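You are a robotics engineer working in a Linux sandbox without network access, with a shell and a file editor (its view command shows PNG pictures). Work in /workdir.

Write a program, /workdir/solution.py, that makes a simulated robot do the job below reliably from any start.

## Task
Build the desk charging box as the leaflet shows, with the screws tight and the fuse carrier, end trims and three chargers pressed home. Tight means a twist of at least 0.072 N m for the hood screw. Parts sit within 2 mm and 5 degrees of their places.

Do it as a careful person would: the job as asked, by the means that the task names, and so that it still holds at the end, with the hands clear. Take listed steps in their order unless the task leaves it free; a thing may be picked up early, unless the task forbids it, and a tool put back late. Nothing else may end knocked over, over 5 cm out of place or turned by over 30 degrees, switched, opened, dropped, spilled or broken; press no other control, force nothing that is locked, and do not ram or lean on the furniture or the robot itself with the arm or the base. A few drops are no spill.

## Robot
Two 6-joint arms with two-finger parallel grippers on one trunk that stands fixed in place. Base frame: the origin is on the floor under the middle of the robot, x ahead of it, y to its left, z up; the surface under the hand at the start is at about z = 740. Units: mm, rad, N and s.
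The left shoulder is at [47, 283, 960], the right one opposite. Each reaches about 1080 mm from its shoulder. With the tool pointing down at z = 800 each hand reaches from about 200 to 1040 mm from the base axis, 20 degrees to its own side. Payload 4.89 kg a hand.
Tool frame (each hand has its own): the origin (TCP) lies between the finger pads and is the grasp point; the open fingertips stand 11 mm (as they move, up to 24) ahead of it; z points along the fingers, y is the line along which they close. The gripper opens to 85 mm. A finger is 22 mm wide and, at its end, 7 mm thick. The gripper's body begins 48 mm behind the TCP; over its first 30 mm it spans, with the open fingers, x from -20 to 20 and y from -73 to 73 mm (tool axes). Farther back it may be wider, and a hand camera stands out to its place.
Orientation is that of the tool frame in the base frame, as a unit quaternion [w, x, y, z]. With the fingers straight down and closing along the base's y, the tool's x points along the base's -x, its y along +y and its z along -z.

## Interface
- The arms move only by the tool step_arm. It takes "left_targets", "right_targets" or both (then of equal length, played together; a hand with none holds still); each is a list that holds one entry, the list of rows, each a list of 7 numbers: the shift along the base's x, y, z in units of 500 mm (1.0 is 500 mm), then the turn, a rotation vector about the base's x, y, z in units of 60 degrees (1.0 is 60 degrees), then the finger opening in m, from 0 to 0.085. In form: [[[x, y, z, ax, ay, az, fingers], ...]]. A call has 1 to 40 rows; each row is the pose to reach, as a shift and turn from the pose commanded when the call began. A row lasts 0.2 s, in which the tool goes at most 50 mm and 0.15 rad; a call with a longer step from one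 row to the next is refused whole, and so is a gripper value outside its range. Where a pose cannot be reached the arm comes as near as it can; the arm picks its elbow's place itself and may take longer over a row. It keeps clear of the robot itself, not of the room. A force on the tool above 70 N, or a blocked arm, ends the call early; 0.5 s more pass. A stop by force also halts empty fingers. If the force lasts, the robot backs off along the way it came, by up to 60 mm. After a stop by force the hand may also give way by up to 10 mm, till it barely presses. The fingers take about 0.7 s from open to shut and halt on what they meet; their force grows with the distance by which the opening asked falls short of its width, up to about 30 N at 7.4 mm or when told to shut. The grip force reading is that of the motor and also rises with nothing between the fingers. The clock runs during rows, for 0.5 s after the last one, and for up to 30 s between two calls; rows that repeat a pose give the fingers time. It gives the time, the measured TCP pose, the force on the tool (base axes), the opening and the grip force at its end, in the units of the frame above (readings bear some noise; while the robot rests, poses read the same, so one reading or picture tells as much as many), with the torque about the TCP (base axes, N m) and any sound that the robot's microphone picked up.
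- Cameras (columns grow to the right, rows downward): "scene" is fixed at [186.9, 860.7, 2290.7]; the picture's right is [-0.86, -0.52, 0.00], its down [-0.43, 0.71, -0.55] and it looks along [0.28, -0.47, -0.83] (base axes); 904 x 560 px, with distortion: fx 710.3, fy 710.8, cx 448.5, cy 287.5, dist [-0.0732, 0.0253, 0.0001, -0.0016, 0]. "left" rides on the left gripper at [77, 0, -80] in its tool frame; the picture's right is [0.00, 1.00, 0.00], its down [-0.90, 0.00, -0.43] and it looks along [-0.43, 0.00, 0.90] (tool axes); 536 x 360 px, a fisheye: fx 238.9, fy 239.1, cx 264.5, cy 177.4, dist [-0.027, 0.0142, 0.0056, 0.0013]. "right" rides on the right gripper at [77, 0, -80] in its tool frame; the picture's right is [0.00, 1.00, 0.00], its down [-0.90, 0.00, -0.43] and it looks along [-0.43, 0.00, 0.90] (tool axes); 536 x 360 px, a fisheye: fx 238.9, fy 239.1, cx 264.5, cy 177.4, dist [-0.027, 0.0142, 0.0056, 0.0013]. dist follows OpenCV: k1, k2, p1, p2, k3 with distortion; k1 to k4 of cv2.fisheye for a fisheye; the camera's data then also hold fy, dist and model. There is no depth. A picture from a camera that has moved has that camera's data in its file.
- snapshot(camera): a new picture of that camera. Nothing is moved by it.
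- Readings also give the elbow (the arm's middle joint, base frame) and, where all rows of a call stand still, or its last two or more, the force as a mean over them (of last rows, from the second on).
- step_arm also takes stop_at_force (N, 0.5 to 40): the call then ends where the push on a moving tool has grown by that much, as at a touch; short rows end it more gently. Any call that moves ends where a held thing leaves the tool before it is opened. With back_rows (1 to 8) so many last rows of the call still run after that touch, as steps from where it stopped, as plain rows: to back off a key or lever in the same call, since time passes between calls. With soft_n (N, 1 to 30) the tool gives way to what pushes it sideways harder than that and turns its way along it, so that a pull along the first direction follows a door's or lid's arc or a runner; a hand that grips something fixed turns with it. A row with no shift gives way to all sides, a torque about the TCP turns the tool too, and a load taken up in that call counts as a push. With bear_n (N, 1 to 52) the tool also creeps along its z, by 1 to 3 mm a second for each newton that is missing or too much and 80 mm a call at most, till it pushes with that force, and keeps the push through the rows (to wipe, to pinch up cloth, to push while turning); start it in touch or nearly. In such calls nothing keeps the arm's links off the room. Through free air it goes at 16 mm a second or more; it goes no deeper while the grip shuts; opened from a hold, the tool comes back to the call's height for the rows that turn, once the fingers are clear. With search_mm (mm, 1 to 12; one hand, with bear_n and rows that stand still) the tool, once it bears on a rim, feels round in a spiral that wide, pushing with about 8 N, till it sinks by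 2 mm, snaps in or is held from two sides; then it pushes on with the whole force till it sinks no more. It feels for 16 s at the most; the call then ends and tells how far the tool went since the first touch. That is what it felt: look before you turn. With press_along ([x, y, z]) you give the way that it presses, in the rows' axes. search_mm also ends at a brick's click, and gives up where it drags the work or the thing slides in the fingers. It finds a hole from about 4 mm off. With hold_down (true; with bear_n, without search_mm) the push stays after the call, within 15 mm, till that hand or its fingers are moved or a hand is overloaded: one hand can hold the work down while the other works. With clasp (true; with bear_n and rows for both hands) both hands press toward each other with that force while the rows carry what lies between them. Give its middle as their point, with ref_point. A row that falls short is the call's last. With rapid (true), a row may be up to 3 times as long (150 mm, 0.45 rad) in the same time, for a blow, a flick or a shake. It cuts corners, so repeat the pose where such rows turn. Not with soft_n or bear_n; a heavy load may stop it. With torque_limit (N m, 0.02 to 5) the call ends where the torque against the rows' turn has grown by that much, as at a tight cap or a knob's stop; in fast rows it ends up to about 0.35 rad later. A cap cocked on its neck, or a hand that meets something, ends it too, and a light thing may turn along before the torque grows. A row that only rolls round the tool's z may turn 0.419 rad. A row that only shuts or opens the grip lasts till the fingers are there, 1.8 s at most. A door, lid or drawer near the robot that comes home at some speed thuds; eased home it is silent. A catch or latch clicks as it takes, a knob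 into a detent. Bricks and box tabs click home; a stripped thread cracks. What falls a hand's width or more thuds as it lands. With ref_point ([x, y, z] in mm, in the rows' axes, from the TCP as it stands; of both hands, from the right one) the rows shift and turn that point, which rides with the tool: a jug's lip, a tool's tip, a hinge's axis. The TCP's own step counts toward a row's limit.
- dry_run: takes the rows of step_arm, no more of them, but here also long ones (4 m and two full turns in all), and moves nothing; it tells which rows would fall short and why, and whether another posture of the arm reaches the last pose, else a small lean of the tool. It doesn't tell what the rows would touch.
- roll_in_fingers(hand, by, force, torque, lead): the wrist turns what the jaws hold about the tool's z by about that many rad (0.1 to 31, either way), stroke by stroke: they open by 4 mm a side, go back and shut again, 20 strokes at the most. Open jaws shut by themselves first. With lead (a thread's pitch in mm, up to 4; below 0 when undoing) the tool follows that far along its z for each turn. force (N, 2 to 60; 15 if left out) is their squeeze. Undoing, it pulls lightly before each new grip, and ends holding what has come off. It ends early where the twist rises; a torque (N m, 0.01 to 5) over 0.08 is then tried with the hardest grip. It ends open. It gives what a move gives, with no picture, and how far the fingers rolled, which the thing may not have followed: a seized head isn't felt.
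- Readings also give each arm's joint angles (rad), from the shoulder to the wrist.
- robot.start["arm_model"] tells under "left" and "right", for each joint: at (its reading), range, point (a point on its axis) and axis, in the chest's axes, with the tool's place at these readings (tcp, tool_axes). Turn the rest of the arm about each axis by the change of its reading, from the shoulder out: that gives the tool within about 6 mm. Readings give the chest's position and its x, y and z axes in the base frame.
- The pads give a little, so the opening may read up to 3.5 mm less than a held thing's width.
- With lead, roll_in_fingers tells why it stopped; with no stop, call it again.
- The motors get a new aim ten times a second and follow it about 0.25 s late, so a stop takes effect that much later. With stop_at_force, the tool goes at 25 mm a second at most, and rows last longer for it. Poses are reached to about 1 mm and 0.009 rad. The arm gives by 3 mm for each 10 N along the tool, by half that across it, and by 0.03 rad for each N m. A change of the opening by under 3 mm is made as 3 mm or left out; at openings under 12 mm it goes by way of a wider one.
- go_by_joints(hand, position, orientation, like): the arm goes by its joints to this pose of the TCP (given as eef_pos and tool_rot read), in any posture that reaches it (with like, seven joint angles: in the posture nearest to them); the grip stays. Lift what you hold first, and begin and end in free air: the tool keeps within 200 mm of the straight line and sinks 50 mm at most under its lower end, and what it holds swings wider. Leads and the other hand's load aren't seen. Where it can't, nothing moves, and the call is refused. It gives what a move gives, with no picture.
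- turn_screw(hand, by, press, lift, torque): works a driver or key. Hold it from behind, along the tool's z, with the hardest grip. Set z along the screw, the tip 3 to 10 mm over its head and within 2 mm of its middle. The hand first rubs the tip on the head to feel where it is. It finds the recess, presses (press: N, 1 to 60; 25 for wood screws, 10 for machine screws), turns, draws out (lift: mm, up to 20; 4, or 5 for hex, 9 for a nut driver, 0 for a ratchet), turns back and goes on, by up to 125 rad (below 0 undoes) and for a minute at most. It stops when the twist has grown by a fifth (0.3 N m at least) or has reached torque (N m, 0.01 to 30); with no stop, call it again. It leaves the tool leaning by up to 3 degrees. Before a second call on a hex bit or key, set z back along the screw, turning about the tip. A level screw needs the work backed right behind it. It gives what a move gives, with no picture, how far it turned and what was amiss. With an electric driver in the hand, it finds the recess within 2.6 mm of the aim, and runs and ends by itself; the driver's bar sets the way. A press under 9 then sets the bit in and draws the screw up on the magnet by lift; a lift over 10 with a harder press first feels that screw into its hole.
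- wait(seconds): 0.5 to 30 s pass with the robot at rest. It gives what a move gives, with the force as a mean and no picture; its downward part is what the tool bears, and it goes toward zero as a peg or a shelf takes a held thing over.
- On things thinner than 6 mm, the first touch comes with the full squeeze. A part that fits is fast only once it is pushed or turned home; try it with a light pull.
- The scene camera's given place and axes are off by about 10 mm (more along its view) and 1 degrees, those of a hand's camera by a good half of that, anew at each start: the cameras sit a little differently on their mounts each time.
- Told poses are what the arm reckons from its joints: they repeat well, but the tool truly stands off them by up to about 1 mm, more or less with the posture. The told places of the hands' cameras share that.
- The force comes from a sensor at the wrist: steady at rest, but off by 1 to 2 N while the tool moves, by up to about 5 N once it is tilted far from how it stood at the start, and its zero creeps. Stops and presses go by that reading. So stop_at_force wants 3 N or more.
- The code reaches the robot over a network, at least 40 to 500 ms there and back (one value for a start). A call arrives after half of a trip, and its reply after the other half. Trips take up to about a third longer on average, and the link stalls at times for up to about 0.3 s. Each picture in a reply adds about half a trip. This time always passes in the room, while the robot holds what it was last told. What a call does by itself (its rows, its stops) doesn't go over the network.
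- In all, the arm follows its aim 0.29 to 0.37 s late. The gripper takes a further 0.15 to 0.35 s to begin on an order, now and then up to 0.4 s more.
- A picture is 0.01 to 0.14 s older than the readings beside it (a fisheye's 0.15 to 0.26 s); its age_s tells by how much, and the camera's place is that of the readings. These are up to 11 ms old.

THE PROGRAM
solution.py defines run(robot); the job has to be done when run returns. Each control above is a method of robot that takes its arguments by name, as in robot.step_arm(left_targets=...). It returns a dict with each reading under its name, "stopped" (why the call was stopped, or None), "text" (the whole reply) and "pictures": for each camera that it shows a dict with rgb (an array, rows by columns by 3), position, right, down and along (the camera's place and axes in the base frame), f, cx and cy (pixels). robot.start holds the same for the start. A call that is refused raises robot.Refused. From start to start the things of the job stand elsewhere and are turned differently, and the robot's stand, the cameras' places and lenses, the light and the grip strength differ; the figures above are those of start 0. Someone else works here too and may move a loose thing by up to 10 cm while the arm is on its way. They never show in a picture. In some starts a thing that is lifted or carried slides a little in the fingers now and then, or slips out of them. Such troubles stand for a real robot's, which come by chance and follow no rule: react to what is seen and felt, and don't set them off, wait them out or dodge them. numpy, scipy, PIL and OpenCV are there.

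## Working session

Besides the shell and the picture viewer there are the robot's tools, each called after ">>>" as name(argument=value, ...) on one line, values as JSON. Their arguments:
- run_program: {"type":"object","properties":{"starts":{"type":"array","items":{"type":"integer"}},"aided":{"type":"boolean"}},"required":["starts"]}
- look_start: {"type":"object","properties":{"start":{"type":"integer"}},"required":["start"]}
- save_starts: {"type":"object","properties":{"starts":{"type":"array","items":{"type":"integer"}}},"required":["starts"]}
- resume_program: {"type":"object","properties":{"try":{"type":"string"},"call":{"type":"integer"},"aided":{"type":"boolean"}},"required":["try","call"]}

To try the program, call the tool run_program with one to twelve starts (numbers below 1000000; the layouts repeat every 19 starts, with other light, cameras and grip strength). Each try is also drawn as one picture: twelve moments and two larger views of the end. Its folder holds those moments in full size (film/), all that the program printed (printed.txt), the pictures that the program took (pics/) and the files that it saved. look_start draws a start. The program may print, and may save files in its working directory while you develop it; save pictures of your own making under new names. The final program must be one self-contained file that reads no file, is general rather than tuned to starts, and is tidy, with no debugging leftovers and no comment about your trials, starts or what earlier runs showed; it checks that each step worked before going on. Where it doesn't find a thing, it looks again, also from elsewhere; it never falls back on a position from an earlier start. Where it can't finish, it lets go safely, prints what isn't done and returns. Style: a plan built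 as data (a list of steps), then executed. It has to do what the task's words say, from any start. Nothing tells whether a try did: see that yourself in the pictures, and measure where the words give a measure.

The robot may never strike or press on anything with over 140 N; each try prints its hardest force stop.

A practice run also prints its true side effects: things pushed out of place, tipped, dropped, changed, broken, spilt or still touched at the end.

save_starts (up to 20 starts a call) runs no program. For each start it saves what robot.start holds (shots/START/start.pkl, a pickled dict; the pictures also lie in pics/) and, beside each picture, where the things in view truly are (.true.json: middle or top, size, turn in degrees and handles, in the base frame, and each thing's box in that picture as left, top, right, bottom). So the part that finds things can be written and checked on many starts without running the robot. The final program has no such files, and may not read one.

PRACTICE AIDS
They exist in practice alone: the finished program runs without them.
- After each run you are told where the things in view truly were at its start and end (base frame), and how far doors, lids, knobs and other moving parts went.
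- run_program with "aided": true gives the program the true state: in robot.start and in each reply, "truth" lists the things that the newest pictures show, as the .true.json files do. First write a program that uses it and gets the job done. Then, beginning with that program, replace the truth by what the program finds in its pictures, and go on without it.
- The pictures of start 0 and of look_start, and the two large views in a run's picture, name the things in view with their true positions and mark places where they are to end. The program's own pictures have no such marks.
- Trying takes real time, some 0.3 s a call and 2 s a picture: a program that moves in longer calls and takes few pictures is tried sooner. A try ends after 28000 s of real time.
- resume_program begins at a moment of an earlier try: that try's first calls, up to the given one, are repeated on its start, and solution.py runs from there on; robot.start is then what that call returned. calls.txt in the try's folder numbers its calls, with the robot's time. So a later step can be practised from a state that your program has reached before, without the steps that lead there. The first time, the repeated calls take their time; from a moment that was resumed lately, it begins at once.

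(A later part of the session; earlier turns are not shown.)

```bash
cd /workdir; cat src/f_screws.py src/f_tchart.py src/g_arm.py src/h_grasps.py
```

```text
# ---------------------------------------------------------------- seeing screws

# A screw's outline as a cluster of balls: x, y, z and radius.
BEADS = np.array([(0, 0, z, 2.05) for z in np.linspace(2.05, 12, 8)]
                 + [(2.15 * np.cos(a), 2.15 * np.sin(a), 14.1, 2.3) for a in np.arange(10) * np.pi / 5])
LYING_TILT = 78.0


def yellow_spots(view, corner, far, scale):
    """From 0 to 1, how much yellower than its surroundings each pixel of a window is. scale is in pixels per mm."""
    colours = cv2.GaussianBlur(view.image[corner[1]:far[1], corner[0]:far[0]], (0, 0), 0.5) / view.white + 0.08
    yellow = np.log(colours[..., :2].mean(2) / colours[..., 2])
    disc = cv2.getStructuringElement(cv2.MORPH_ELLIPSE, (2 * int(6 * scale) + 3,) * 2)
    ground = np.clip(cv2.morphologyEx(cv2.blur(yellow, (3, 3)), cv2.MORPH_OPEN, disc), 0, 0.5) + 0.04
    return np.clip((yellow - ground) / (0.72 - 0.6 * ground), 0, 1)


class Glint:
    """The brass that one view shows round a point."""

    def __init__(self, view, point, radius, others):
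        depth = np.linalg.norm(point - view.eye)
        self.eye, self.scale = view.eye, view.lens.focal[0] / depth
        middle, half = view.project(point), 1.25 * (radius + 8) * self.scale
        corner = np.clip(np.round(middle - half), 0, view.lens.size - 8).astype(int)
        far = np.clip(np.round(middle + half), corner + 8, view.lens.size).astype(int)
        stride = int(self.scale / 2.2) + 1
        brass = yellow_spots(view, corner, far, self.scale).T[::stride, ::stride].ravel()
        rays = view.rays(grid(range(corner[0], far[0], stride), range(corner[1], far[1], stride)).reshape(-1, 2))
        near = np.linalg.norm(np.cross(rays, point - view.eye), axis=1) < radius
        self.rays, self.brass, self.area = rays[near], brass[near], (stride / self.scale) ** 2
        self.view, self.others = view, others

    def mask(self, place):
        """Leaves out the pixels in which something stands before the screw."""
        ends = carry(place, [(0, 0, 0), (0, 0, 16)]) - self.eye
        axis = ends[1] - ends[0]
        across = axis - self.rays * (self.rays @ axis)[:, None]
        share = np.clip(-(across @ ends[0]) / ((across ** 2).sum(1) + 1e-6), 0.15, 1)
        depth = ((ends[0] + share[:, None] * axis) * self.rays).sum(1) - 2.5
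        self.open = self.view.sees(self.eye + self.rays * depth[:, None], self.others)

    def cover(self, place, blur):
        beads = carry(place, BEADS[:, :3]) - self.eye
        aside = np.sqrt(np.maximum((beads ** 2).sum(1) - (self.rays[self.open] @ beads.T) ** 2, 0))
        return 0.5 + 0.5 * np.tanh((BEADS[:, 3] - aside).max(1) / (blur + 0.9 / self.scale))


def glints(point, radius, views, others):
    return [Glint(view, point, radius, others) for view in views if view.lens.covers(view.project(point), 8)]


def fit_screw(place, seen, slack, axes=None, blurs=(1.2, 0.5, 0.1)):
    """Moves a screw's outline onto the brass seen. Gives the overlap, from 0 to 1, and the pose."""
    if not seen:
        return 0.0, place
    pivot = pose(np.eye(3) if axes is None else axes[:3, :3], carry(place, (0, 0, 10)))
    slack, state = np.array(slack, float), np.zeros(6)

    def placed(six):
        return pivot @ twist(six) @ inverse(pivot) @ place

    def misfit(six, blur):
        return np.concatenate([(g.cover(placed(six), blur) - g.brass[g.open]) * 3 * np.sqrt(g.area) for g in seen]
                              + [six / slack])

    for blur in blurs:
        for glint in seen:
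            glint.mask(placed(state))
        for _ in range(4):
            here = misfit(state, blur)
            steps = np.diag([0.05, 0.05, 0.05, 0.005, 0.005, 0.005])
            rows = np.column_stack([(misfit(state + step, blur) - here) / step.sum() for step in steps])
            change = np.linalg.lstsq(rows, -here, rcond=None)[0]
            state = state + change / max(1.0, np.linalg.norm(change[:3]) / 2, np.linalg.norm(change[3:]) / 0.3)
    covers = [(g.cover(placed(state), 0.1), g.brass[g.open], g.area) for g in seen]
    both = sum(area * cover @ brass for cover, brass, area in covers)
    return 2 * both / (sum(area * (cover @ cover + brass @ brass) for cover, brass, area in covers) + 6), placed(state)


def search_screw(point, views, others):
    """Finds a screw near a point, however it lies or stands."""
    seen = glints(point, 15, views, others)
    attitudes = [np.eye(4), turn(X, 180), *[turn(Z, yaw) @ turn(Y, LYING_TILT) for yaw in range(0, 360, 60)]]
    trials = [fit_screw(shift(*point) @ attitude @ shift(z=-10), seen, (8, 8, 4, 0.5, 0.5, 1), blurs=(1.5, 0.6))
              for attitude in attitudes]
    place = max(trials, key=lambda trial: trial[0])[1]
    seen = glints(carry(place, (0, 0, 8)), 12, views, others)
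    score, place = fit_screw(place, seen, (8, 8, 8, 1, 1, 1), blurs=(0.4, 0.1))
    for slant, within, height in ((0.0, 40, 14.0), (LYING_TILT, 14, 4.9), (180.0, 20, 2.4)):
        head = carry(place, (0, 0, 14))
        for ground in (TABLE, BOARD):
            if abs(tilt(place) - slant) < within and abs(head[2] - ground - height) < 2:
                at_rest = fit_screw(tilted_screw(moved(place, (ground + height - head[2]) * Z), slant), seen,
                                    (8, 8, 0.01, 1e-3, 1e-3, 1), blurs=(0.4, 0.1))
                if at_rest[0] > score - 0.04:
                    return at_rest
    return score, tilted_screw(place, tilt(place))


def tilted_screw(place, slant):
    """A screw with its head in the same spot, tilted by this much about its own y axis, which lies level."""
    return flat(*carry(place, (0, 0, 14)), np.degrees(np.arctan2(place[1, 2], place[0, 2]))) @ turn(Y, slant) @ shift(z=-14)


# ---------------------------------------------------------------- finding things in wide pictures

def table_grey(views):
    """The colour in which one camera shows the table."""
    points = grid(np.arange(500, 950, 8), np.arange(-520, 520, 8), [TABLE]).reshape(-1, 3)
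    colours = np.concatenate([sample(view.image, view.project(points[view.sees(points)])) for view in views]) + 1
    tints = np.diff(np.log(colours))
    plain = (abs(tints).max(1) < 0.22) & (colours.mean(1) > 0.6 * np.median(colours.mean(1)))
    for within in (0.1, 0.05):
        plain &= abs(tints - np.median(tints[plain], axis=0)).max(1) < within
    return np.median(colours[plain], axis=0) - 1


def edge_field(image):
    """For each pixel a complex number: how clear the edge is there, at twice the angle of its normal."""
    image = cv2.GaussianBlur(image, (0, 0), 0.7)
    first, second = np.gradient(image, axis=(0, 1))
    field = ((first + 1j * second) ** 2).sum(2) / (1.5 + 0.015 * image.mean(2)) ** 2
    return field / (abs(field) + 4)


def pigment(view, colour):
    """From 0 to 1, how much each pixel looks like a piece of a part of this colour."""
    scale = view.lens.focal[0] / (view.eye[2] - TABLE)
    if colour == "brass":
        return yellow_spots(view, (0, 0), view.lens.size, scale)
    colours = cv2.GaussianBlur(view.image, (0, 0), 0.6) / view.white
    if colour != "white":
        return likeness(colours, colour)
    light, pale = colours.mean(2), likeness(colours, "white")
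    table = cv2.blur(light * pale, (91, 91)) / (cv2.blur(pale, (91, 91)) + 1e-3)
    plain = cv2.erode(np.maximum(pale, likeness(colours, "black")), np.ones((7, 7)))
    lines = cv2.blur(abs(edge_field(view.image)).astype(np.float32) ** 4 * plain, (9, 9))
    marked = pale * np.clip(4 * lines + np.clip(5 * (light / (table + 1e-3) - 1.06), 0, 0.8), 0, 1)
    disc = cv2.getStructuringElement(cv2.MORPH_ELLIPSE, (2 * int(9 * scale) + 1,) * 2)
    return cv2.morphologyEx(cv2.morphologyEx(marked, cv2.MORPH_CLOSE, disc[2:-2, 2:-2]), cv2.MORPH_OPEN, disc)


class Chart:
    """Pictures laid over each other on level planes; they agree on what really lies at a plane's height."""

    def __init__(self, views, frame, xs, ys, cell=3.0):
        self.views, self.cell = views, cell
        self.frame = flat(*frame[:2, 3], 0, heading(frame))
        self.plane = carry(self.frame, grid(np.arange(*xs, cell), np.arange(*ys, cell), [0])[:, :, 0]).astype(np.float32)
        self.rays = [view.rays(grid(*[np.arange(0.5, size, 2) for size in view.lens.size]).transpose(1, 0, 2))
                     for view in views]
        self.pigments = {}
        self.cover(Boxes())

    def cover(self, boxes):
        """Leaves out the pixels that show the robot or these boxes."""
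        self.open = [view.sees(view.eye + 2000 * rays.reshape(-1, 3), Boxes.union([view.screens.grown(2), boxes]))
                     .reshape(rays.shape[:2]).astype(np.float32) for view, rays in zip(self.views, self.rays)]

    def blend(self, height, values, doubt=0.15):
        """The mean of values(view, pixels) over the views, for each cell at this height."""
        points, total, count = self.plane + np.float32((0, 0, height)), 0.0, doubt
        for view, shown in zip(self.views, self.open):
            pixels, toward = view.project(points), view.eye - points
            weight = sample(shown, pixels / 2) * view.lens.covers(pixels)
            weight *= np.minimum(1.5, 350 ** 2 * toward[..., 2] / np.linalg.norm(toward, axis=2) ** 3)
            total, count = total + weight * values(view, pixels), count + weight
        return total / count

    def tint(self, height, colour, doubt=0.15):
        if colour not in self.pigments:
            self.pigments[colour] = {view: pigment(view, colour).astype(np.float32) for view in self.views}
        return self.blend(height, lambda view, pixels: sample(self.pigments[colour][view], pixels), doubt).astype(np.float32)

    def scan(self, shape, rest, allowed=1.0):
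        """Slides and turns a large shape, resting in this way, over the chart. Gives the score and pose of the best match."""
        skin, points, alongs = carry(rest, shape.skin), carry(rest, shape.points), shape.alongs @ rest[:3, :3].T
        up = shape.normals @ rest[2, :3] > 0.9
        heights, counts = np.unique(skin[up, 2].round(), return_counts=True)
        height = heights[counts.argmax()]
        up &= abs(skin[:, 2] - height) < 1
        rim = (abs(points[:, 2] - height) < 1) & (abs(alongs[:, 2]) < 0.1) & (shape.marks > 0.5)
        colour = np.bincount(shape.tints[up]).argmax()
        tint = self.tint(height, shape.colours[colour])
        lines = self.blend(height, lambda view, pixels: edge_field(sample(view.image, pixels)))
        maps = [cv2.GaussianBlur(layer.astype(np.float32), (0, 0), 0.8) for layer in (lines.real, lines.imag)]
        half, best = int(np.hypot(*points[:, :2].T).max() / self.cell) + 2, (-1.0, None)

        def matched(image, where, weights):
            kernel = np.zeros((2 * half + 1,) * 2, np.float32)
            np.add.at(kernel, tuple((np.round(where[:, :2] / self.cell).astype(int) + half).T), weights / len(where))
            return cv2.filter2D(image, -1, kernel, borderType=cv2.BORDER_CONSTANT)

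        for yaw in np.arange(0, 360 / len(shape.twins), min(6.0, 400 / shape.radius)):
            spin = turn(Z, yaw)
            across = -(carry(spin, alongs[rim]) @ (1, 1j, 0)) ** 2
            score = sum(matched(image, carry(spin, points[rim]), part) for image, part in zip(maps, (across.real, across.imag)))
            score *= matched(tint, carry(spin, skin[up & (shape.tints == colour)]), 1.0) * allowed
            if score.max() > best[0]:
                best = score.max(), flat(*self.plane.reshape(-1, 3)[score.argmax()], heading(self.frame) + yaw) @ rest
        return best

    def blob(self, colour, size, heights, tried):
        """The likeliest point, away from the tried ones, for something of this colour and size; None if there is none."""
        votes = np.array([cv2.GaussianBlur(self.tint(height, colour, 0.6), (0, 0), size / 4 / self.cell) for height in heights])
        best = votes.max(0)
        for point in tried:
            best[np.linalg.norm(self.plane[..., :2] - point[:2], axis=2) < 0.7 * size + 4] = 0
        log("  blob", colour, "%.2f" % best.max(), self.plane.reshape(-1, 3)[best.argmax()][:2].round())
        return self.plane.reshape(-1, 3)[best.argmax()].astype(float) if best.max() > 0.12 else None

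    def crease(self, axis):
        """Where along this axis of the chart a dark line runs across it at the table's height, or None."""
        light = self.blend(TABLE, lambda view, pixels: sample(view.image, pixels).mean(2) / view.white.mean(), 1e-6)
        beside = np.minimum(np.roll(light, 4, axis), np.roll(light, -4, axis))
        seen = np.minimum(light, beside) > 0.1
        depth = np.clip((beside - light) / (beside + 0.05), 0, 0.1) * seen
        depth = (depth.sum(1 - axis) / (seen.sum(1 - axis) + 60))[4:-4]
        line = np.take(self.plane, depth.argmax() + 4, axis)[0]
        return carry(inverse(self.frame), line)[axis] if depth.max() > 0.02 else None


# ---------------------------------------------------------------- arms

UPPER_ARM, FOREARM, WRIST_ASIDE, WRIST_AHEAD, TOOL_LENGTH = 425.0, 392.0, 127.0, 100.0, 242.0
OPEN = 85.0


class Arm:
    """One arm: its readings, its kinematics and the rows that move it."""

    def __init__(self, robot, name):
        self.robot, self.name = robot, name
        self.sign = -1 if name == "left" else 1
        model = robot.start["arm_model"][name]
        self.base = np.array(robot.start["chest position"]) + model["point"][0]
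        self.limits = np.delete(np.array(model["range"]), 2, axis=0) + (0.06, -0.06)
        self.limits[4] = 0.3, np.pi - 0.3
        self.asked = OPEN
        self.mount, self.white = MOUNT, np.full(3, 140.0)
        self.held = self.grip = self.width = None
        self.read(robot.start)

    def read(self, reply):
        w, x, y, z = reply[self.name + "_tool_rot"]
        self.tool = pose(Rotation.from_quat([x, y, z, w]).as_matrix(), reply[self.name + "_eef_pos"])
        self.opening = float(reply[self.name + "_gripper_width"])
        self.force = np.array(reply[self.name + "_wrist_force"], float)
        self.torque = np.array(reply[self.name + "_wrist_torque"], float)
        self.text = reply.get("text", "")
        self.joints = np.delete(np.array(reply[self.name + "_joint angles"], float), 2)
        return reply

    def solve(self, tool):
        """Joint angles for a tool pose, elbow up; None where it is out of reach."""
        along = tool[:3, 2]
        wrist = tool[:3, 3] - TOOL_LENGTH * along - self.base
        radius = np.hypot(*wrist[:2])
        if radius < 2 * WRIST_ASIDE:
            return None
        azimuth = np.arctan2(wrist[1], wrist[0]) - np.arcsin(self.sign * WRIST_ASIDE / radius)
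        ahead, aside = np.array([[np.cos(azimuth), np.sin(azimuth), 0], [-np.sin(azimuth), np.cos(azimuth), 0]])
        link = unit(np.cross(along, aside))
        out, up = (wrist - WRIST_AHEAD * link) @ ahead, (wrist - WRIST_AHEAD * link)[2]
        bend = (out ** 2 + up ** 2 - UPPER_ARM ** 2 - FOREARM ** 2) / (2 * UPPER_ARM * FOREARM)
        if abs(bend) > 1:
            return None
        elbow = np.arccos(bend)
        lift = np.arctan2(out, up) - np.arctan2(FOREARM * np.sin(elbow), UPPER_ARM + FOREARM * bend)
        joints = np.array([self.sign * azimuth, lift, elbow, lift + elbow - np.arctan2(-link[2], link @ ahead),
                           np.arccos(np.clip(self.sign * along @ aside, -1, 1)),
                           self.sign * np.arctan2(link @ tool[:3, 1], -link @ tool[:3, 0])])
        return joints if ((joints >= self.limits[:, 0]) & (joints <= self.limits[:, 1])).all() else None

    def _frames(self, joints):
        swing, lift, elbow, pitch, yaw, roll = joints
        plane = pose(None, self.base) @ turn(Z, np.degrees(self.sign * swing))
        upper = plane @ turn(Y, np.degrees(lift))
        fore = upper @ shift(z=UPPER_ARM) @ turn(Y, np.degrees(elbow))
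        wrist = fore @ shift(z=FOREARM) @ turn(Y, -np.degrees(pitch))
        flange = wrist @ shift(WRIST_AHEAD, self.sign * WRIST_ASIDE) @ turn(X, self.sign * (90 - np.degrees(yaw))) @ DOWN
        return upper, fore, wrist, flange @ turn(Z, self.sign * np.degrees(roll)) @ shift(z=TOOL_LENGTH)

    def forward(self, joints):
        return self._frames(joints)[-1]

    def links(self, joints):
        """Boxes round upper arm, forearm and wrist."""
        upper, fore, wrist, tool = self._frames(joints)
        s = self.sign
        return Boxes.union([
            Boxes.spanning([(-55, 55, s * 80, s * 200, -60, UPPER_ARM + 60)]).at(upper),
            Boxes.spanning([(-42, 42, -45, 45, -55, FOREARM)]).at(fore),
            Boxes.spanning([(-40, 40, -s * 60, s * 85, -40, 40), (-58, 60, s * 87, s * 167, -40, 40)]).at(wrist),
            Boxes.spanning([(-38, 38, -38, 38, -TOOL_LENGTH - 58, -150)]).at(tool)])

    def load(self):
        """What the hand holds, in the tool frame."""
        return Boxes() if self.held is None else self.held.shape.bulk.at(inverse(self.grip))

    def body(self):
        return Boxes.union([self.links(self.joints), hand_boxes(self.opening).at(self.tool), self.load().at(self.tool)])

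    def holds(self, width):
        return max(width - 4.5, 0.8) < self.opening < width + 2.5

    def lose(self):
        """Notes that the thing has left the fingers hereabouts."""
        thing, self.held = self.held, None
        thing.place, thing.lost = self.tool @ inverse(self.grip), True
        return Trouble(f"the {thing.kind} left the fingers")

    def line(self, start, end, pace=40.0):
        distance, angle = gap(start, end)
        count = int(max(distance / pace, angle / 7.5)) + 1
        return [between(start, end, (k + 1) / count) for k in range(count)]

    def sweep(self, start, end):
        """Joint angles on the straight way between two postures, one for each row."""
        fine = [self.forward(joints) for joints in np.linspace(start, end, 7)]
        steps = np.array([gap(a, b) for a, b in zip(fine, fine[1:])])
        count = int(6 * (steps / (43, 7.8)).max()) + 1
        return list(np.linspace(start, end, count + 1)[1:])

    def send(self, poses, **options):
        """Plays poses as rows. Gives why it stopped, or None."""
        for first in range(0, len(poses), 20):
            rows = [[*(p[:3, 3] - self.tool[:3, 3]) / 500, *rotation_vector(p @ inverse(self.tool)) / (np.pi / 3),
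                     self.asked / 1000] for p in poses[first:first + 20]]
            reply = self.read(self.robot.step_arm(**{self.name + "_targets": [np.array(rows).tolist()]}, **options))
            if self.held is not None and not self.holds(self.width):
                raise self.lose()
            if reply["stopped"]:
                return reply["stopped"]
            if first + 20 < len(poses) and gap(self.tool, poses[first + 19])[0] > 6:
                return "fell short"
        return None

    def slide(self, target, pace=40.0, **options):
        """A straight move."""
        return self.send(self.line(self.tool, target, pace) + [target], **options)

    def settle(self, target, way=-Z, within=0.35):
        """Lines the tool up for a move along this way. The joints stick in tiny moves, so it steps aside and comes back."""
        aside = moved(target, 1.5 * unit(np.cross(Z, target[:3, 3] - self.base)) - 3 * way)
        for _ in range(3):
            miss = (self.tool - target)[:3, 3]
            log("    settle", miss.round(1))
            if np.linalg.norm(np.cross(miss, way)) < within and abs(miss @ way) < 1.2 and gap(self.tool, target)[1] < 0.4:
                return
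            self.send([*self.line(self.tool, aside, 10), aside, between(aside, target, 0.6), target])

    def fingers(self, opening):
        self.asked = float(np.clip(opening, 0, OPEN))
        self.send([self.tool] * 3)

    def rest(self):
        """The force on the tool at rest."""
        self.read(self.robot.wait(seconds=0.5))
        return self.force

    def feel(self, target, pace=2.0):
        """Goes toward the target until the tool touches something. Tells whether it did."""
        return self.slide(target, pace, stop_at_force=5) is not None

    def bear(self, force, poses=None):
        """Pushes straight down with this force, standing still or on the way through these poses."""
        return self.send(poses or [self.tool] * 10, bear_n=force, press_along=[0, 0, -1])


# ---------------------------------------------------------------- grasps

# For each kind: the axis along which the fingers close, and the piece of the part that they may take.
MODULE_HOLDS = [(1, (-22.4, 22.4, -22.4, 22.4, 2, 36)), (0, (-22.4, 22.4, -22.4, 22.4, 20, 36))]
HOLDS = {
    "foot": [(1, (-60, 60, -34, 34, 0, 8))],
    "hood": [(1, (-30, 30, -29, 29, 0, 39))],
    "fuse block": [(axis, (-19, 19, -22.5, 22.5, 0, 26)) for axis in (1, 0, 2)],
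    "fuse carrier": [(axis, (-6, 6, -13, 13, 0, 29)) for axis in (0, 1, 2)],
    "switch": MODULE_HOLDS, "socket": MODULE_HOLDS, "usb": MODULE_HOLDS,
    "trim": [(axis, (-11, 11, -28, 28, 0, 12)) for axis in (0, 1, 2)],
    "charger": [(axis, (-21.5, 21.5, -22, 22, 20, 48)) for axis in (1, 0)],
    "driver": [(axis, (-21, 21, -21, 21, 125, 225.7)) for axis in (0, 1)],
    **{colour + " bar": [(axis, (-45, 45, -2.5, 2.5, 0, 10 if colour == "green" else 18)) for axis in (1, 2)]
       for colour in LANES},
}


@dataclass(eq=False)
class Grasp:
    tool: np.ndarray    # the tool's pose in the part's frame
    width: float
    cost: float
    grounded: bool = False  # the fingertips go down to the surface

    @property
    def slant(self):
        """Degrees between the fingers and the part's own downward direction."""
        return 180 - tilt(self.tool)


def make_grasps(kind):
    shape, grasps = SHAPES[kind], []
    for axis, span in HOLDS[kind]:
        box = Boxes.spanning([span])
        middle, half = box.centres[0], box.halves[0]
        width, across = 2 * half[axis], np.eye(3)[axis]
        face = grid(*[[0] if k == axis else np.linspace(-0.95, 0.95, 20) * half[k] for k in range(3)]).reshape(-1, 3)
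        area = 4 * half.prod() / half[axis]
        body = Boxes.union([hand_boxes(width).only(np.arange(11) % 4 > 1), hand_boxes(width).only(np.arange(11) > 7)])
        for degrees in range(0, 360, 15):
            along = turn(across, degrees)[:3, :3] @ (X if axis == 2 else -Z)
            aside = np.cross(across, along)
            extent, breadth = abs(along) @ half, abs(aside) @ half
            offsets = (0,) if degrees % 45 else (0, -max(8, breadth - 11), max(8, breadth - 11))
            for depth, offset in itertools.product((4, 6, 9, 13, 18, 24, 32, 45), offsets):
                tip = depth - extent
                under = (abs(face @ aside - offset) < 11) & (face @ along < tip) & (face @ along > tip - 37)
                touch = under.mean() * area
                if depth > 2 * extent + 3 or touch < min(80, 0.2 * area) or (depth > 32 and extent < 30):
                    continue
                centre = middle + along * (tip - finger_reach(width)) + aside * offset
                cost = 8 / np.sqrt(touch) + abs(offset) / 30 + 0.3 * (degrees % 90 > 0) + 0.2 * (axis != HOLDS[kind][0][0])
                for side in SIDES:
                    tool = pose(np.column_stack([side * aside, side * across, along]), centre)
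                    if body.at(tool).clearance(shape.bulk, 5) > 1.5:
                        grasps.append(Grasp(tool, width, cost))
    return sorted(grasps, key=lambda grasp: grasp.cost)


@functools.cache
def grasps_of(kind):
    return make_grasps(kind)


HEAD, SHANK, SCREW_LENGTH, HEAD_HELD_FROM = 8.8, 4.1, 16.4, 11.8


def head_grasps():
    """From above a screw, with its head off the middle of the pads so that they keep clear of the hood's pin."""
    return [Grasp(turn(Z, roll) @ shift(3.5, 0, HEAD_HELD_FROM + finger_reach(HEAD)) @ flip @ DOWN, HEAD,
                  0.1 * (roll % 180 != 90) + 0.1 * (flip is HALF_TURN))
            for roll in range(0, 360, 30) for flip in (np.eye(4), HALF_TURN)]


def screw_grasps(place):
    """Ways to take a screw that does not stand on its tip."""
    if tilt(place) > 155:
        return [Grasp(turn(Z, roll) @ shift(z=7 - finger_reach(SHANK)), SHANK, 0.0) for roll in range(0, 360, 30)]
    level = flat(*place[:3, 3], np.degrees(np.arctan2(place[1, 2], place[0, 2])))
    run, rise = np.sin(np.radians(tilt(place))), np.cos(np.radians(tilt(place)))
    lies_flat = abs(tilt(place) - LYING_TILT) < 8
    ways = [(shift(6 * run - 11, 0, -0.2 if lies_flat else 3 * rise - 2), SHANK, 0.0, lies_flat)]
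    ways += [(shift(14 * run + along, 0, 14 * rise - 2.3), HEAD, 0.5, False) for along in (0, -8, 8)]
    if lies_flat:
        ways += [(shift(8.3, aside, -0.2) @ turn(Z, 90), SCREW_LENGTH, 1 + abs(aside) / 30, True) for aside in (0, -8.5, 8.5)]
    return [Grasp(inverse(place) @ level @ tips @ shift(z=finger_reach(width)) @ flip @ DOWN, width,
                  cost + 0.2 * (flip is not HALF_TURN), grounded)
            for tips, width, cost, grounded in ways for flip in (np.eye(4), HALF_TURN)]


def driver_grasps():
    """From behind, slanted so that the arm reaches farther and its camera sees the bit's tip."""
    return [Grasp(shift(z=200.7) @ turn(Z, yaw) @ turn(Y, -slant) @ shift(z=finger_reach(42) - 18.75 + slant / 5) @ DOWN,
                  42.0, slant / 20) for slant in (20, 27) for yaw in range(0, 360, 90)]


def back(tool, distance):
    return tool @ shift(z=-distance)


def swept_hand(width, play, distance=45):
    """The room that a hand needs to come in opened by this much a side, and to close."""
    opening = min(OPEN, width + 2 * play)
    wide = hand_boxes(opening)
    wide = Boxes(wide.centres - (0, 0, distance / 2), wide.axes, wide.halves + (0, 0, distance / 2))
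    return Boxes.union([wide, finger_boxes(width)])
```

```bash
cd /workdir; cat src/i_cell.py src/j_eyes.py
```

```text
# ---------------------------------------------------------------- the work place

CLEAR_HEIGHT = TABLE + 72   # above any loose part
TABLE_TOP = Boxes.spanning([(0, 2000, -1500, 1500, TABLE - 100, TABLE)])


@dataclass(eq=False)
class Thing:
    kind: str
    place: np.ndarray = field(default_factory=shift)
    seat: np.ndarray = None     # its pose on the foot, once it is fitted
    lost: bool = True
    doubtful: bool = True       # it wants a close look before it is taken
    fast: bool = False          # it is pressed home, or screwed tight

    @property
    def shape(self):
        return SHAPES[self.kind]

    @property
    def centre(self):
        return carry(self.place, self.shape.middle)


class Cell:
    """Both arms, what is known of the things round them, and safe ways to move and to look."""

    def __init__(self, robot):
        self.robot = robot
        self.left, self.right = self.arms = Arm(robot, "left"), Arm(robot, "right")
        self.things = [Thing(kind) for kind in SHAPES for _ in range(COUNTS.get(kind, 1))]
        self.table = None           # a frame, and the ranges of x and y that the table's top covers in it
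        self.troubles = 0           # how often the present step has failed
        self.rng = np.random.default_rng(0)
        self.room = TABLE_TOP

    def other(self, arm):
        return self.right if arm is self.left else self.left

    def holder(self, thing):
        return next((arm for arm in self.arms if arm.held is thing), None)

    def all(self, kind):
        return [thing for thing in self.things if thing.kind == kind]

    def one(self, kind):
        return self.all(kind)[0]

    def lying(self, *without):
        return [thing for thing in self.things if thing not in (*without, self.left.held, self.right.held)
                and not thing.lost and not (thing.seat is not None and self.one("foot").lost)]

    def obstacles(self, *without):
        return Boxes.union([self.room, *[t.shape.bulk.at(t.place) for t in self.lying(*without)]])

    def screens(self, *without):
        """What may hide a thing from a camera."""
        return Boxes.union([t.shape.boxes.at(t.place) for t in self.lying(*without)])

    def posture_fits(self, arm, tool, obstacles, margin=6.0):
        joints = arm.solve(tool)
        return joints is not None and arm.links(joints).clearance(obstacles, margin + 1) > margin

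    # ---- moving

    def home(self, arm):
        return shift(400, 420 if arm is self.left else -320, 1090) @ DOWN

    def raised(self, arm, tool, height):
        """The pose at this height, drawn in toward the shoulder as far as reach demands."""
        lifted = moved(tool, Z * max(0.0, height - tool[2, 3]))
        inward = unit((arm.base - tool[:3, 3]) * (1, 1, 0))
        for distance in range(0, 200, 20):
            joints = arm.solve(moved(lifted, distance * inward))
            if joints is not None:
                return joints
        return None

    def routes(self, arm, goal):
        yield []
        home = arm.solve(self.home(arm))
        for through_home, height in itertools.product((False, True), (850, 890, 940, 1000, 1070, 1140)):
            first, last = self.raised(arm, arm.tool, height), self.raised(arm, goal, height)
            if through_home:
                yield [first, home, last]
            else:
                yield from ([first], [last], [first, last])
        for distance, inward, height in itertools.product((0, 50), (0, 100, 200), (900, 1020, 1120)):
            first, last = (self.raised(arm, moved(back(tool, distance), -inward * X), height) for tool in (arm.tool, goal))
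            yield [arm.solve(back(arm.tool, distance)), first, last, arm.solve(back(goal, distance))]

    def route(self, arm, goal, margin):
        """Rows of a way to the goal that keeps clear of everything, or None."""
        start, end = arm.solve(arm.tool), arm.solve(goal)
        start = arm.joints if start is None else start
        if end is None:
            return None
        obstacles = Boxes.union([self.obstacles(), self.other(arm).body()])
        hand = Boxes.union([hand_boxes(arm.opening), arm.load()])
        if arm.held is None:
            hand = Boxes.union([hand, finger_boxes(arm.asked)])

        def room(joints):
            return Boxes.union([hand.at(arm.forward(joints)), arm.links(joints)]).clearance(obstacles, margin)

        ends = [(arm.forward(joints), room(joints) - 1.5, hand.at(arm.forward(joints)).bottom() - 8) for joints in (start, end)]

        def is_clear(joints):
            tool = arm.forward(joints)
            floor = min(CLEAR_HEIGHT, *[low + 0.6 * np.hypot(*(tool - at)[:2, 3]) for at, _, low in ends])
            return (hand.at(tool).bottom() >= floor
                    and room(joints) >= min(margin, *[free + 0.12 * sum(gap(tool, at)) for at, free, _ in ends]))

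        for vias in self.routes(arm, goal):
            if any(via is None for via in vias):
                continue
            stops = [start, *vias, end]
            legs = [arm.sweep(a, b) for a, b in zip(stops, stops[1:])]
            rows = [start, *itertools.chain(*legs)]
            if all(is_clear(a + (b - a) * share) for share in (1, 0.33, 0.67) for a, b in zip(rows, rows[1:])):
                return [arm.forward(joints) for leg in legs for joints in (*leg, leg[-1])]
        return None

    def park(self, arm):
        if gap(arm.tool, self.home(arm))[0] > 20:
            self.go(arm, self.home(arm), alone=False)

    def go(self, arm, goal, alone=True):
        if alone:
            self.park(self.other(arm))
        for _ in range(3):
            rows = self.route(arm, goal, 20.0) or self.route(arm, goal, 7.0)
            if rows is None:
                raise NoWay(f"no clear way for the {arm.name} arm")
            stopped = arm.send([*arm.line(arm.tool, rows[0])[:-1], *rows])
            if stopped and "force" in stopped:
                raise Trouble(f"the {arm.name} arm met something on its way")
            if gap(arm.tool, goal)[0] < 4 and gap(arm.tool, goal)[1] < 2:
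                return
        raise Trouble(f"the {arm.name} arm does not get to its goal")

    # ---- looking

    def picture(self, arm):
        picture = self.robot.snapshot(camera=arm.name)["pictures"][arm.name]
        axes = Rotation.from_matrix(np.column_stack([picture[key] for key in ("right", "down", "along")])).as_matrix()
        tool = pose(axes @ MOUNT[:3, :3].T, arm.tool[:3, 3])
        other = self.other(arm)
        screens = Boxes.union([gripper_boxes(arm.opening).grown(0.7).at(tool),
                               hand_boxes(other.opening).grown(1.5).at(other.tool), other.links(other.joints)])
        view = View(picture, tool, arm.mount, arm.white, screens)
        view.arm, view.picture = arm, picture
        return view

    def outlooks(self, arm, point, distance, avoid=()):
        """Tool poses that show a point well from about this distance, the handiest first."""
        obstacles = Boxes.union([self.obstacles(), self.other(arm).body().grown(10)])
        screens = Boxes.union([self.room, self.screens(), self.other(arm).body()])
        screens = screens.only(screens.distances(point)[0] > 12)
        hand = Boxes.union([hand_boxes(max(arm.opening, arm.asked)), arm.load()])
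        sight = arm.mount[:3, :3] @ unit((0, -0.16, 1))
        ring = point + 22 * np.array([X, Y, -X, -Y, 0 * Z])
        floor = CLEAR_HEIGHT if any(thing.lost and thing.kind != "screw" for thing in self.things) else TABLE
        trials = []
        for yaw, pitch, stretch in itertools.product(range(0, 360, 30), (0, 15, -15, -30), (1, 1.3)):
            tool = turn(Z, yaw) @ turn(Y, pitch) @ DOWN
            eye = point - tool[:3, :3] @ sight * distance * stretch
            tool[:3, 3] = eye - tool[:3, :3] @ arm.mount[:3, 3]
            joints = arm.solve(tool)
            if joints is None:
                continue
            apart = min([np.degrees(np.arccos(np.clip(unit(eye - point) @ unit(seen - point), -1, 1))) for seen in avoid] + [45])
            effort = abs(joints - arm.joints) @ (0.6, 0.3, 0.2, 0.3, 0.3, 0.25)
            cost = effort + (45 - apart) / 14 + 3 * (stretch - 1) + abs(pitch + 8) / 60 + 3 * screens.hide(eye, ring).mean()
            trials.append((cost, tool, joints))
        for _, tool, joints in sorted(trials, key=lambda trial: trial[0]):
            if Boxes.union([hand.at(tool), arm.links(joints)]).clearance(obstacles, 15) > 12 and hand.at(tool).bottom() > floor:
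                yield tool

    def watcher(self, point):
        """The free hand on the point's side."""
        free = [arm for arm in self.arms if arm.held is None] or list(self.arms)
        return min(free, key=lambda arm: np.linalg.norm(point - arm.base) - 60 * (gap(arm.tool, self.home(arm))[0] > 20))

    def look(self, point, distance=155.0, avoid=(), arm=None, alone=True):
        arm = arm or self.watcher(point)
        if arm.held is None:
            arm.asked = OPEN
        if alone:
            self.park(self.other(arm))
        for tool in itertools.islice(self.outlooks(arm, np.asarray(point, float), distance, avoid), 6):
            if self.route(arm, tool, 7.0):
                self.go(arm, tool, alone)
                return self.picture(arm)
        raise NoWay("there is no place to look from")

    def look_round(self, point, count=2, distance=155.0, arm=None):
        arm, views = arm or self.watcher(point), []
        while len(views) < count:
            views.append(self.look(point, distance, [view.eye for view in views], arm))
        return views


# ---------------------------------------------------------------- measuring things

ON_TABLE = (5, 5, 0.1, 0.0005, 0.0005, 0.05)


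def trusted(kind):
    """The support from which a thing counts as seen."""
    return 0.7 if kind == "screw" else 0.4


@functools.cache
def assembly(members):
    return Shape.joined([(SHAPES[kind], offset) for kind, offset in members])


def best_way_round(shape, place, views, others, slack, count):
    """Support and pose of the best of so many ways to turn a shape on its spot."""
    pivot = shift(*carry(place, shape.middle * (0, 0, 1)))
    ways = [refine(shape, about(pivot, turn(Z, 360 * k / count)) @ place, views, others, slack) for k in range(count)]
    return max(((support(shape, way, views, others), way) for way in ways), key=lambda pair: pair[0])


def at_rest(shape, score, place, views, others):
    """Lays a shape that is nearly level quite flat, if the views show it about as well that way."""
    up = place[:3, abs(place[2, :3]).argmax()]
    up = up * np.sign(up[2])
    if up[2] < np.cos(0.14):
        return score, place
    level = about(shift(*carry(place, shape.middle)), pose(Rotation.from_rotvec(np.cross(up, Z)).as_matrix())) @ place
    sinks = [ground - shape.bulk.at(level).bottom() for ground in (TABLE, BOARD)]
    trials = [(moved(level, sink * Z), LYING) for sink in sinks if abs(sink) < 1.6] + [(level, (5, 5, 5, 1e-4, 1e-4, 0.5))]
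    for trial, slack in trials:
        trial = refine(shape, trial, views, others, slack, reaches=(3, 2, 1.5))
        if support(shape, trial, views, others) > 0.92 * score:
            return support(shape, trial, views, others), trial
    return score, place


def nudges(place, reach, step=1.5, degrees=2):
    return displacements(shift(*place[:3, 3]), steps(reach, step), steps(reach, step), [0], Z, steps(degrees, 2))


class Eyes(Cell):
    """Measures things from close by."""

    def fitted(self):
        return [thing for thing in self.things if thing.seat is not None]

    def box_shape(self):
        members = [(thing.kind, tuple(thing.seat[:3, 3])) for thing in self.fitted() if thing.kind != "screw"]
        return assembly((("foot", (0, 0, 0)), *members))

    def place_box(self, place):
        self.one("foot").place = place
        for thing in self.fitted():
            thing.place = place @ thing.seat

    def measure_box(self, views, others=None):
        """Fits the foot and all that is on it to the views. Tells whether they show it about where it was."""
        foot = self.one("foot")
        along = np.clip(carry(inverse(foot.place), np.mean([view.tool[:3, 3] for view in views], axis=0))[0], -140, 140)
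        others = Boxes.union([others or Boxes(), self.screens(foot, *self.fitted())])
        score, place = hunt(self.box_shape(), foot.place, views, others, nudges(foot.place @ shift(along), 9), ON_TABLE)
        log("  box %.2f" % score, rel(foot.place, place))
        if score > trusted("foot"):
            self.place_box(place)
        return score > trusted("foot")

    def see_box(self, views, others=None):
        if not self.measure_box(views, others):
            self.one("foot").doubtful = True
            raise Trouble("the box does not show where it was")

    def adjust(self, thing, views, others, slack, reach=6.0):
        """Support and pose of a thing that lies within a few mm of where it is thought to be."""
        if thing.kind == "screw":
            return fit_screw(thing.place, glints(thing.centre, 14, views, others), slack, blurs=(2, 1.2, 0.5, 0.1))
        moves = displacements(shift(*thing.centre), *[steps(min(reach, 2 * free), 1.5) for free in slack[:3]])
        return hunt(thing.shape, thing.place, views, others, moves, slack)

    def recognise(self, kind, point, views, others):
        """Support and pose of a small part near a point, in whatever attitude."""
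        if kind == "screw":
            return search_screw(point, views, others)
        found = search(SHAPES[kind], point, views, others)
        centre = carry(found[1], SHAPES[kind].middle)
        if np.linalg.norm(centre - point) > 7:
            found = max(found, search(SHAPES[kind], centre, views, others), key=lambda pair: pair[0])
        return at_rest(SHAPES[kind], *found, views, others)

    def close_views(self, thing, arm=None):
        if thing.shape.radius < 80:
            return self.look_round(thing.centre, 2, 125 if thing.kind == "screw" else 115 + 1.1 * thing.shape.radius, arm)
        if thing.kind == "driver":
            return self.look_round(carry(thing.place, 130 * Z), 2, 230, arm)
        ends = [carry(thing.place, thing.shape.middle + side * 0.6 * thing.shape.high[0] * X) for side in SIDES]
        arm = arm or self.watcher(thing.centre)
        return [self.look(end, 190, (), arm) for end in sorted(ends, key=lambda end: np.linalg.norm(end - arm.tool[:3, 3]))]

    def examine(self, thing):
        """Finds out exactly how a thing lies. Tells whether it is still there."""
        views, others, shape = self.close_views(thing), self.screens(thing), thing.shape
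        if thing.kind == "foot":
            thing.doubtful = not self.measure_box(views)
            return not thing.doubtful
        if thing.kind == "screw":
            score, place = self.recognise("screw", thing.centre, views, others)
        elif shape.radius < 50:
            kept = hunt(shape, thing.place, views, others, nudges(shift(*thing.centre), 9), FREE)
            score, place = max(self.recognise(thing.kind, thing.centre, views, others), at_rest(shape, *kept, views, others),
                               key=lambda pair: pair[0])
        else:
            slack = (5, 5, 2, 0.02, 0.02, 0.1)
            place = hunt(shape, thing.place, views, others, nudges(shift(*thing.centre), 9), slack)[1]
            score, place = at_rest(shape, *best_way_round(shape, place, views, others, slack, 2 // len(shape.twins)), views, others)
        log("examine", thing.kind, "%.2f" % score, desc(place))
        if score > trusted(thing.kind):
            thing.place, thing.doubtful = place, False
        return score > trusted(thing.kind)

    def confirm(self, thing, view):
        """Checks from the hand that is about to take a thing that it is still there."""
        score, place = self.adjust(thing, [view], self.screens(thing), (2, 2, 0.5, 0.01, 0.01, 0.05))
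        log("  confirm %.2f" % score, rel(thing.place, place))
        if score < 0.6 * trusted(thing.kind):
            thing.doubtful = True
            raise Trouble(f"the {thing.kind} does not show where it was")
        thing.place = place
```

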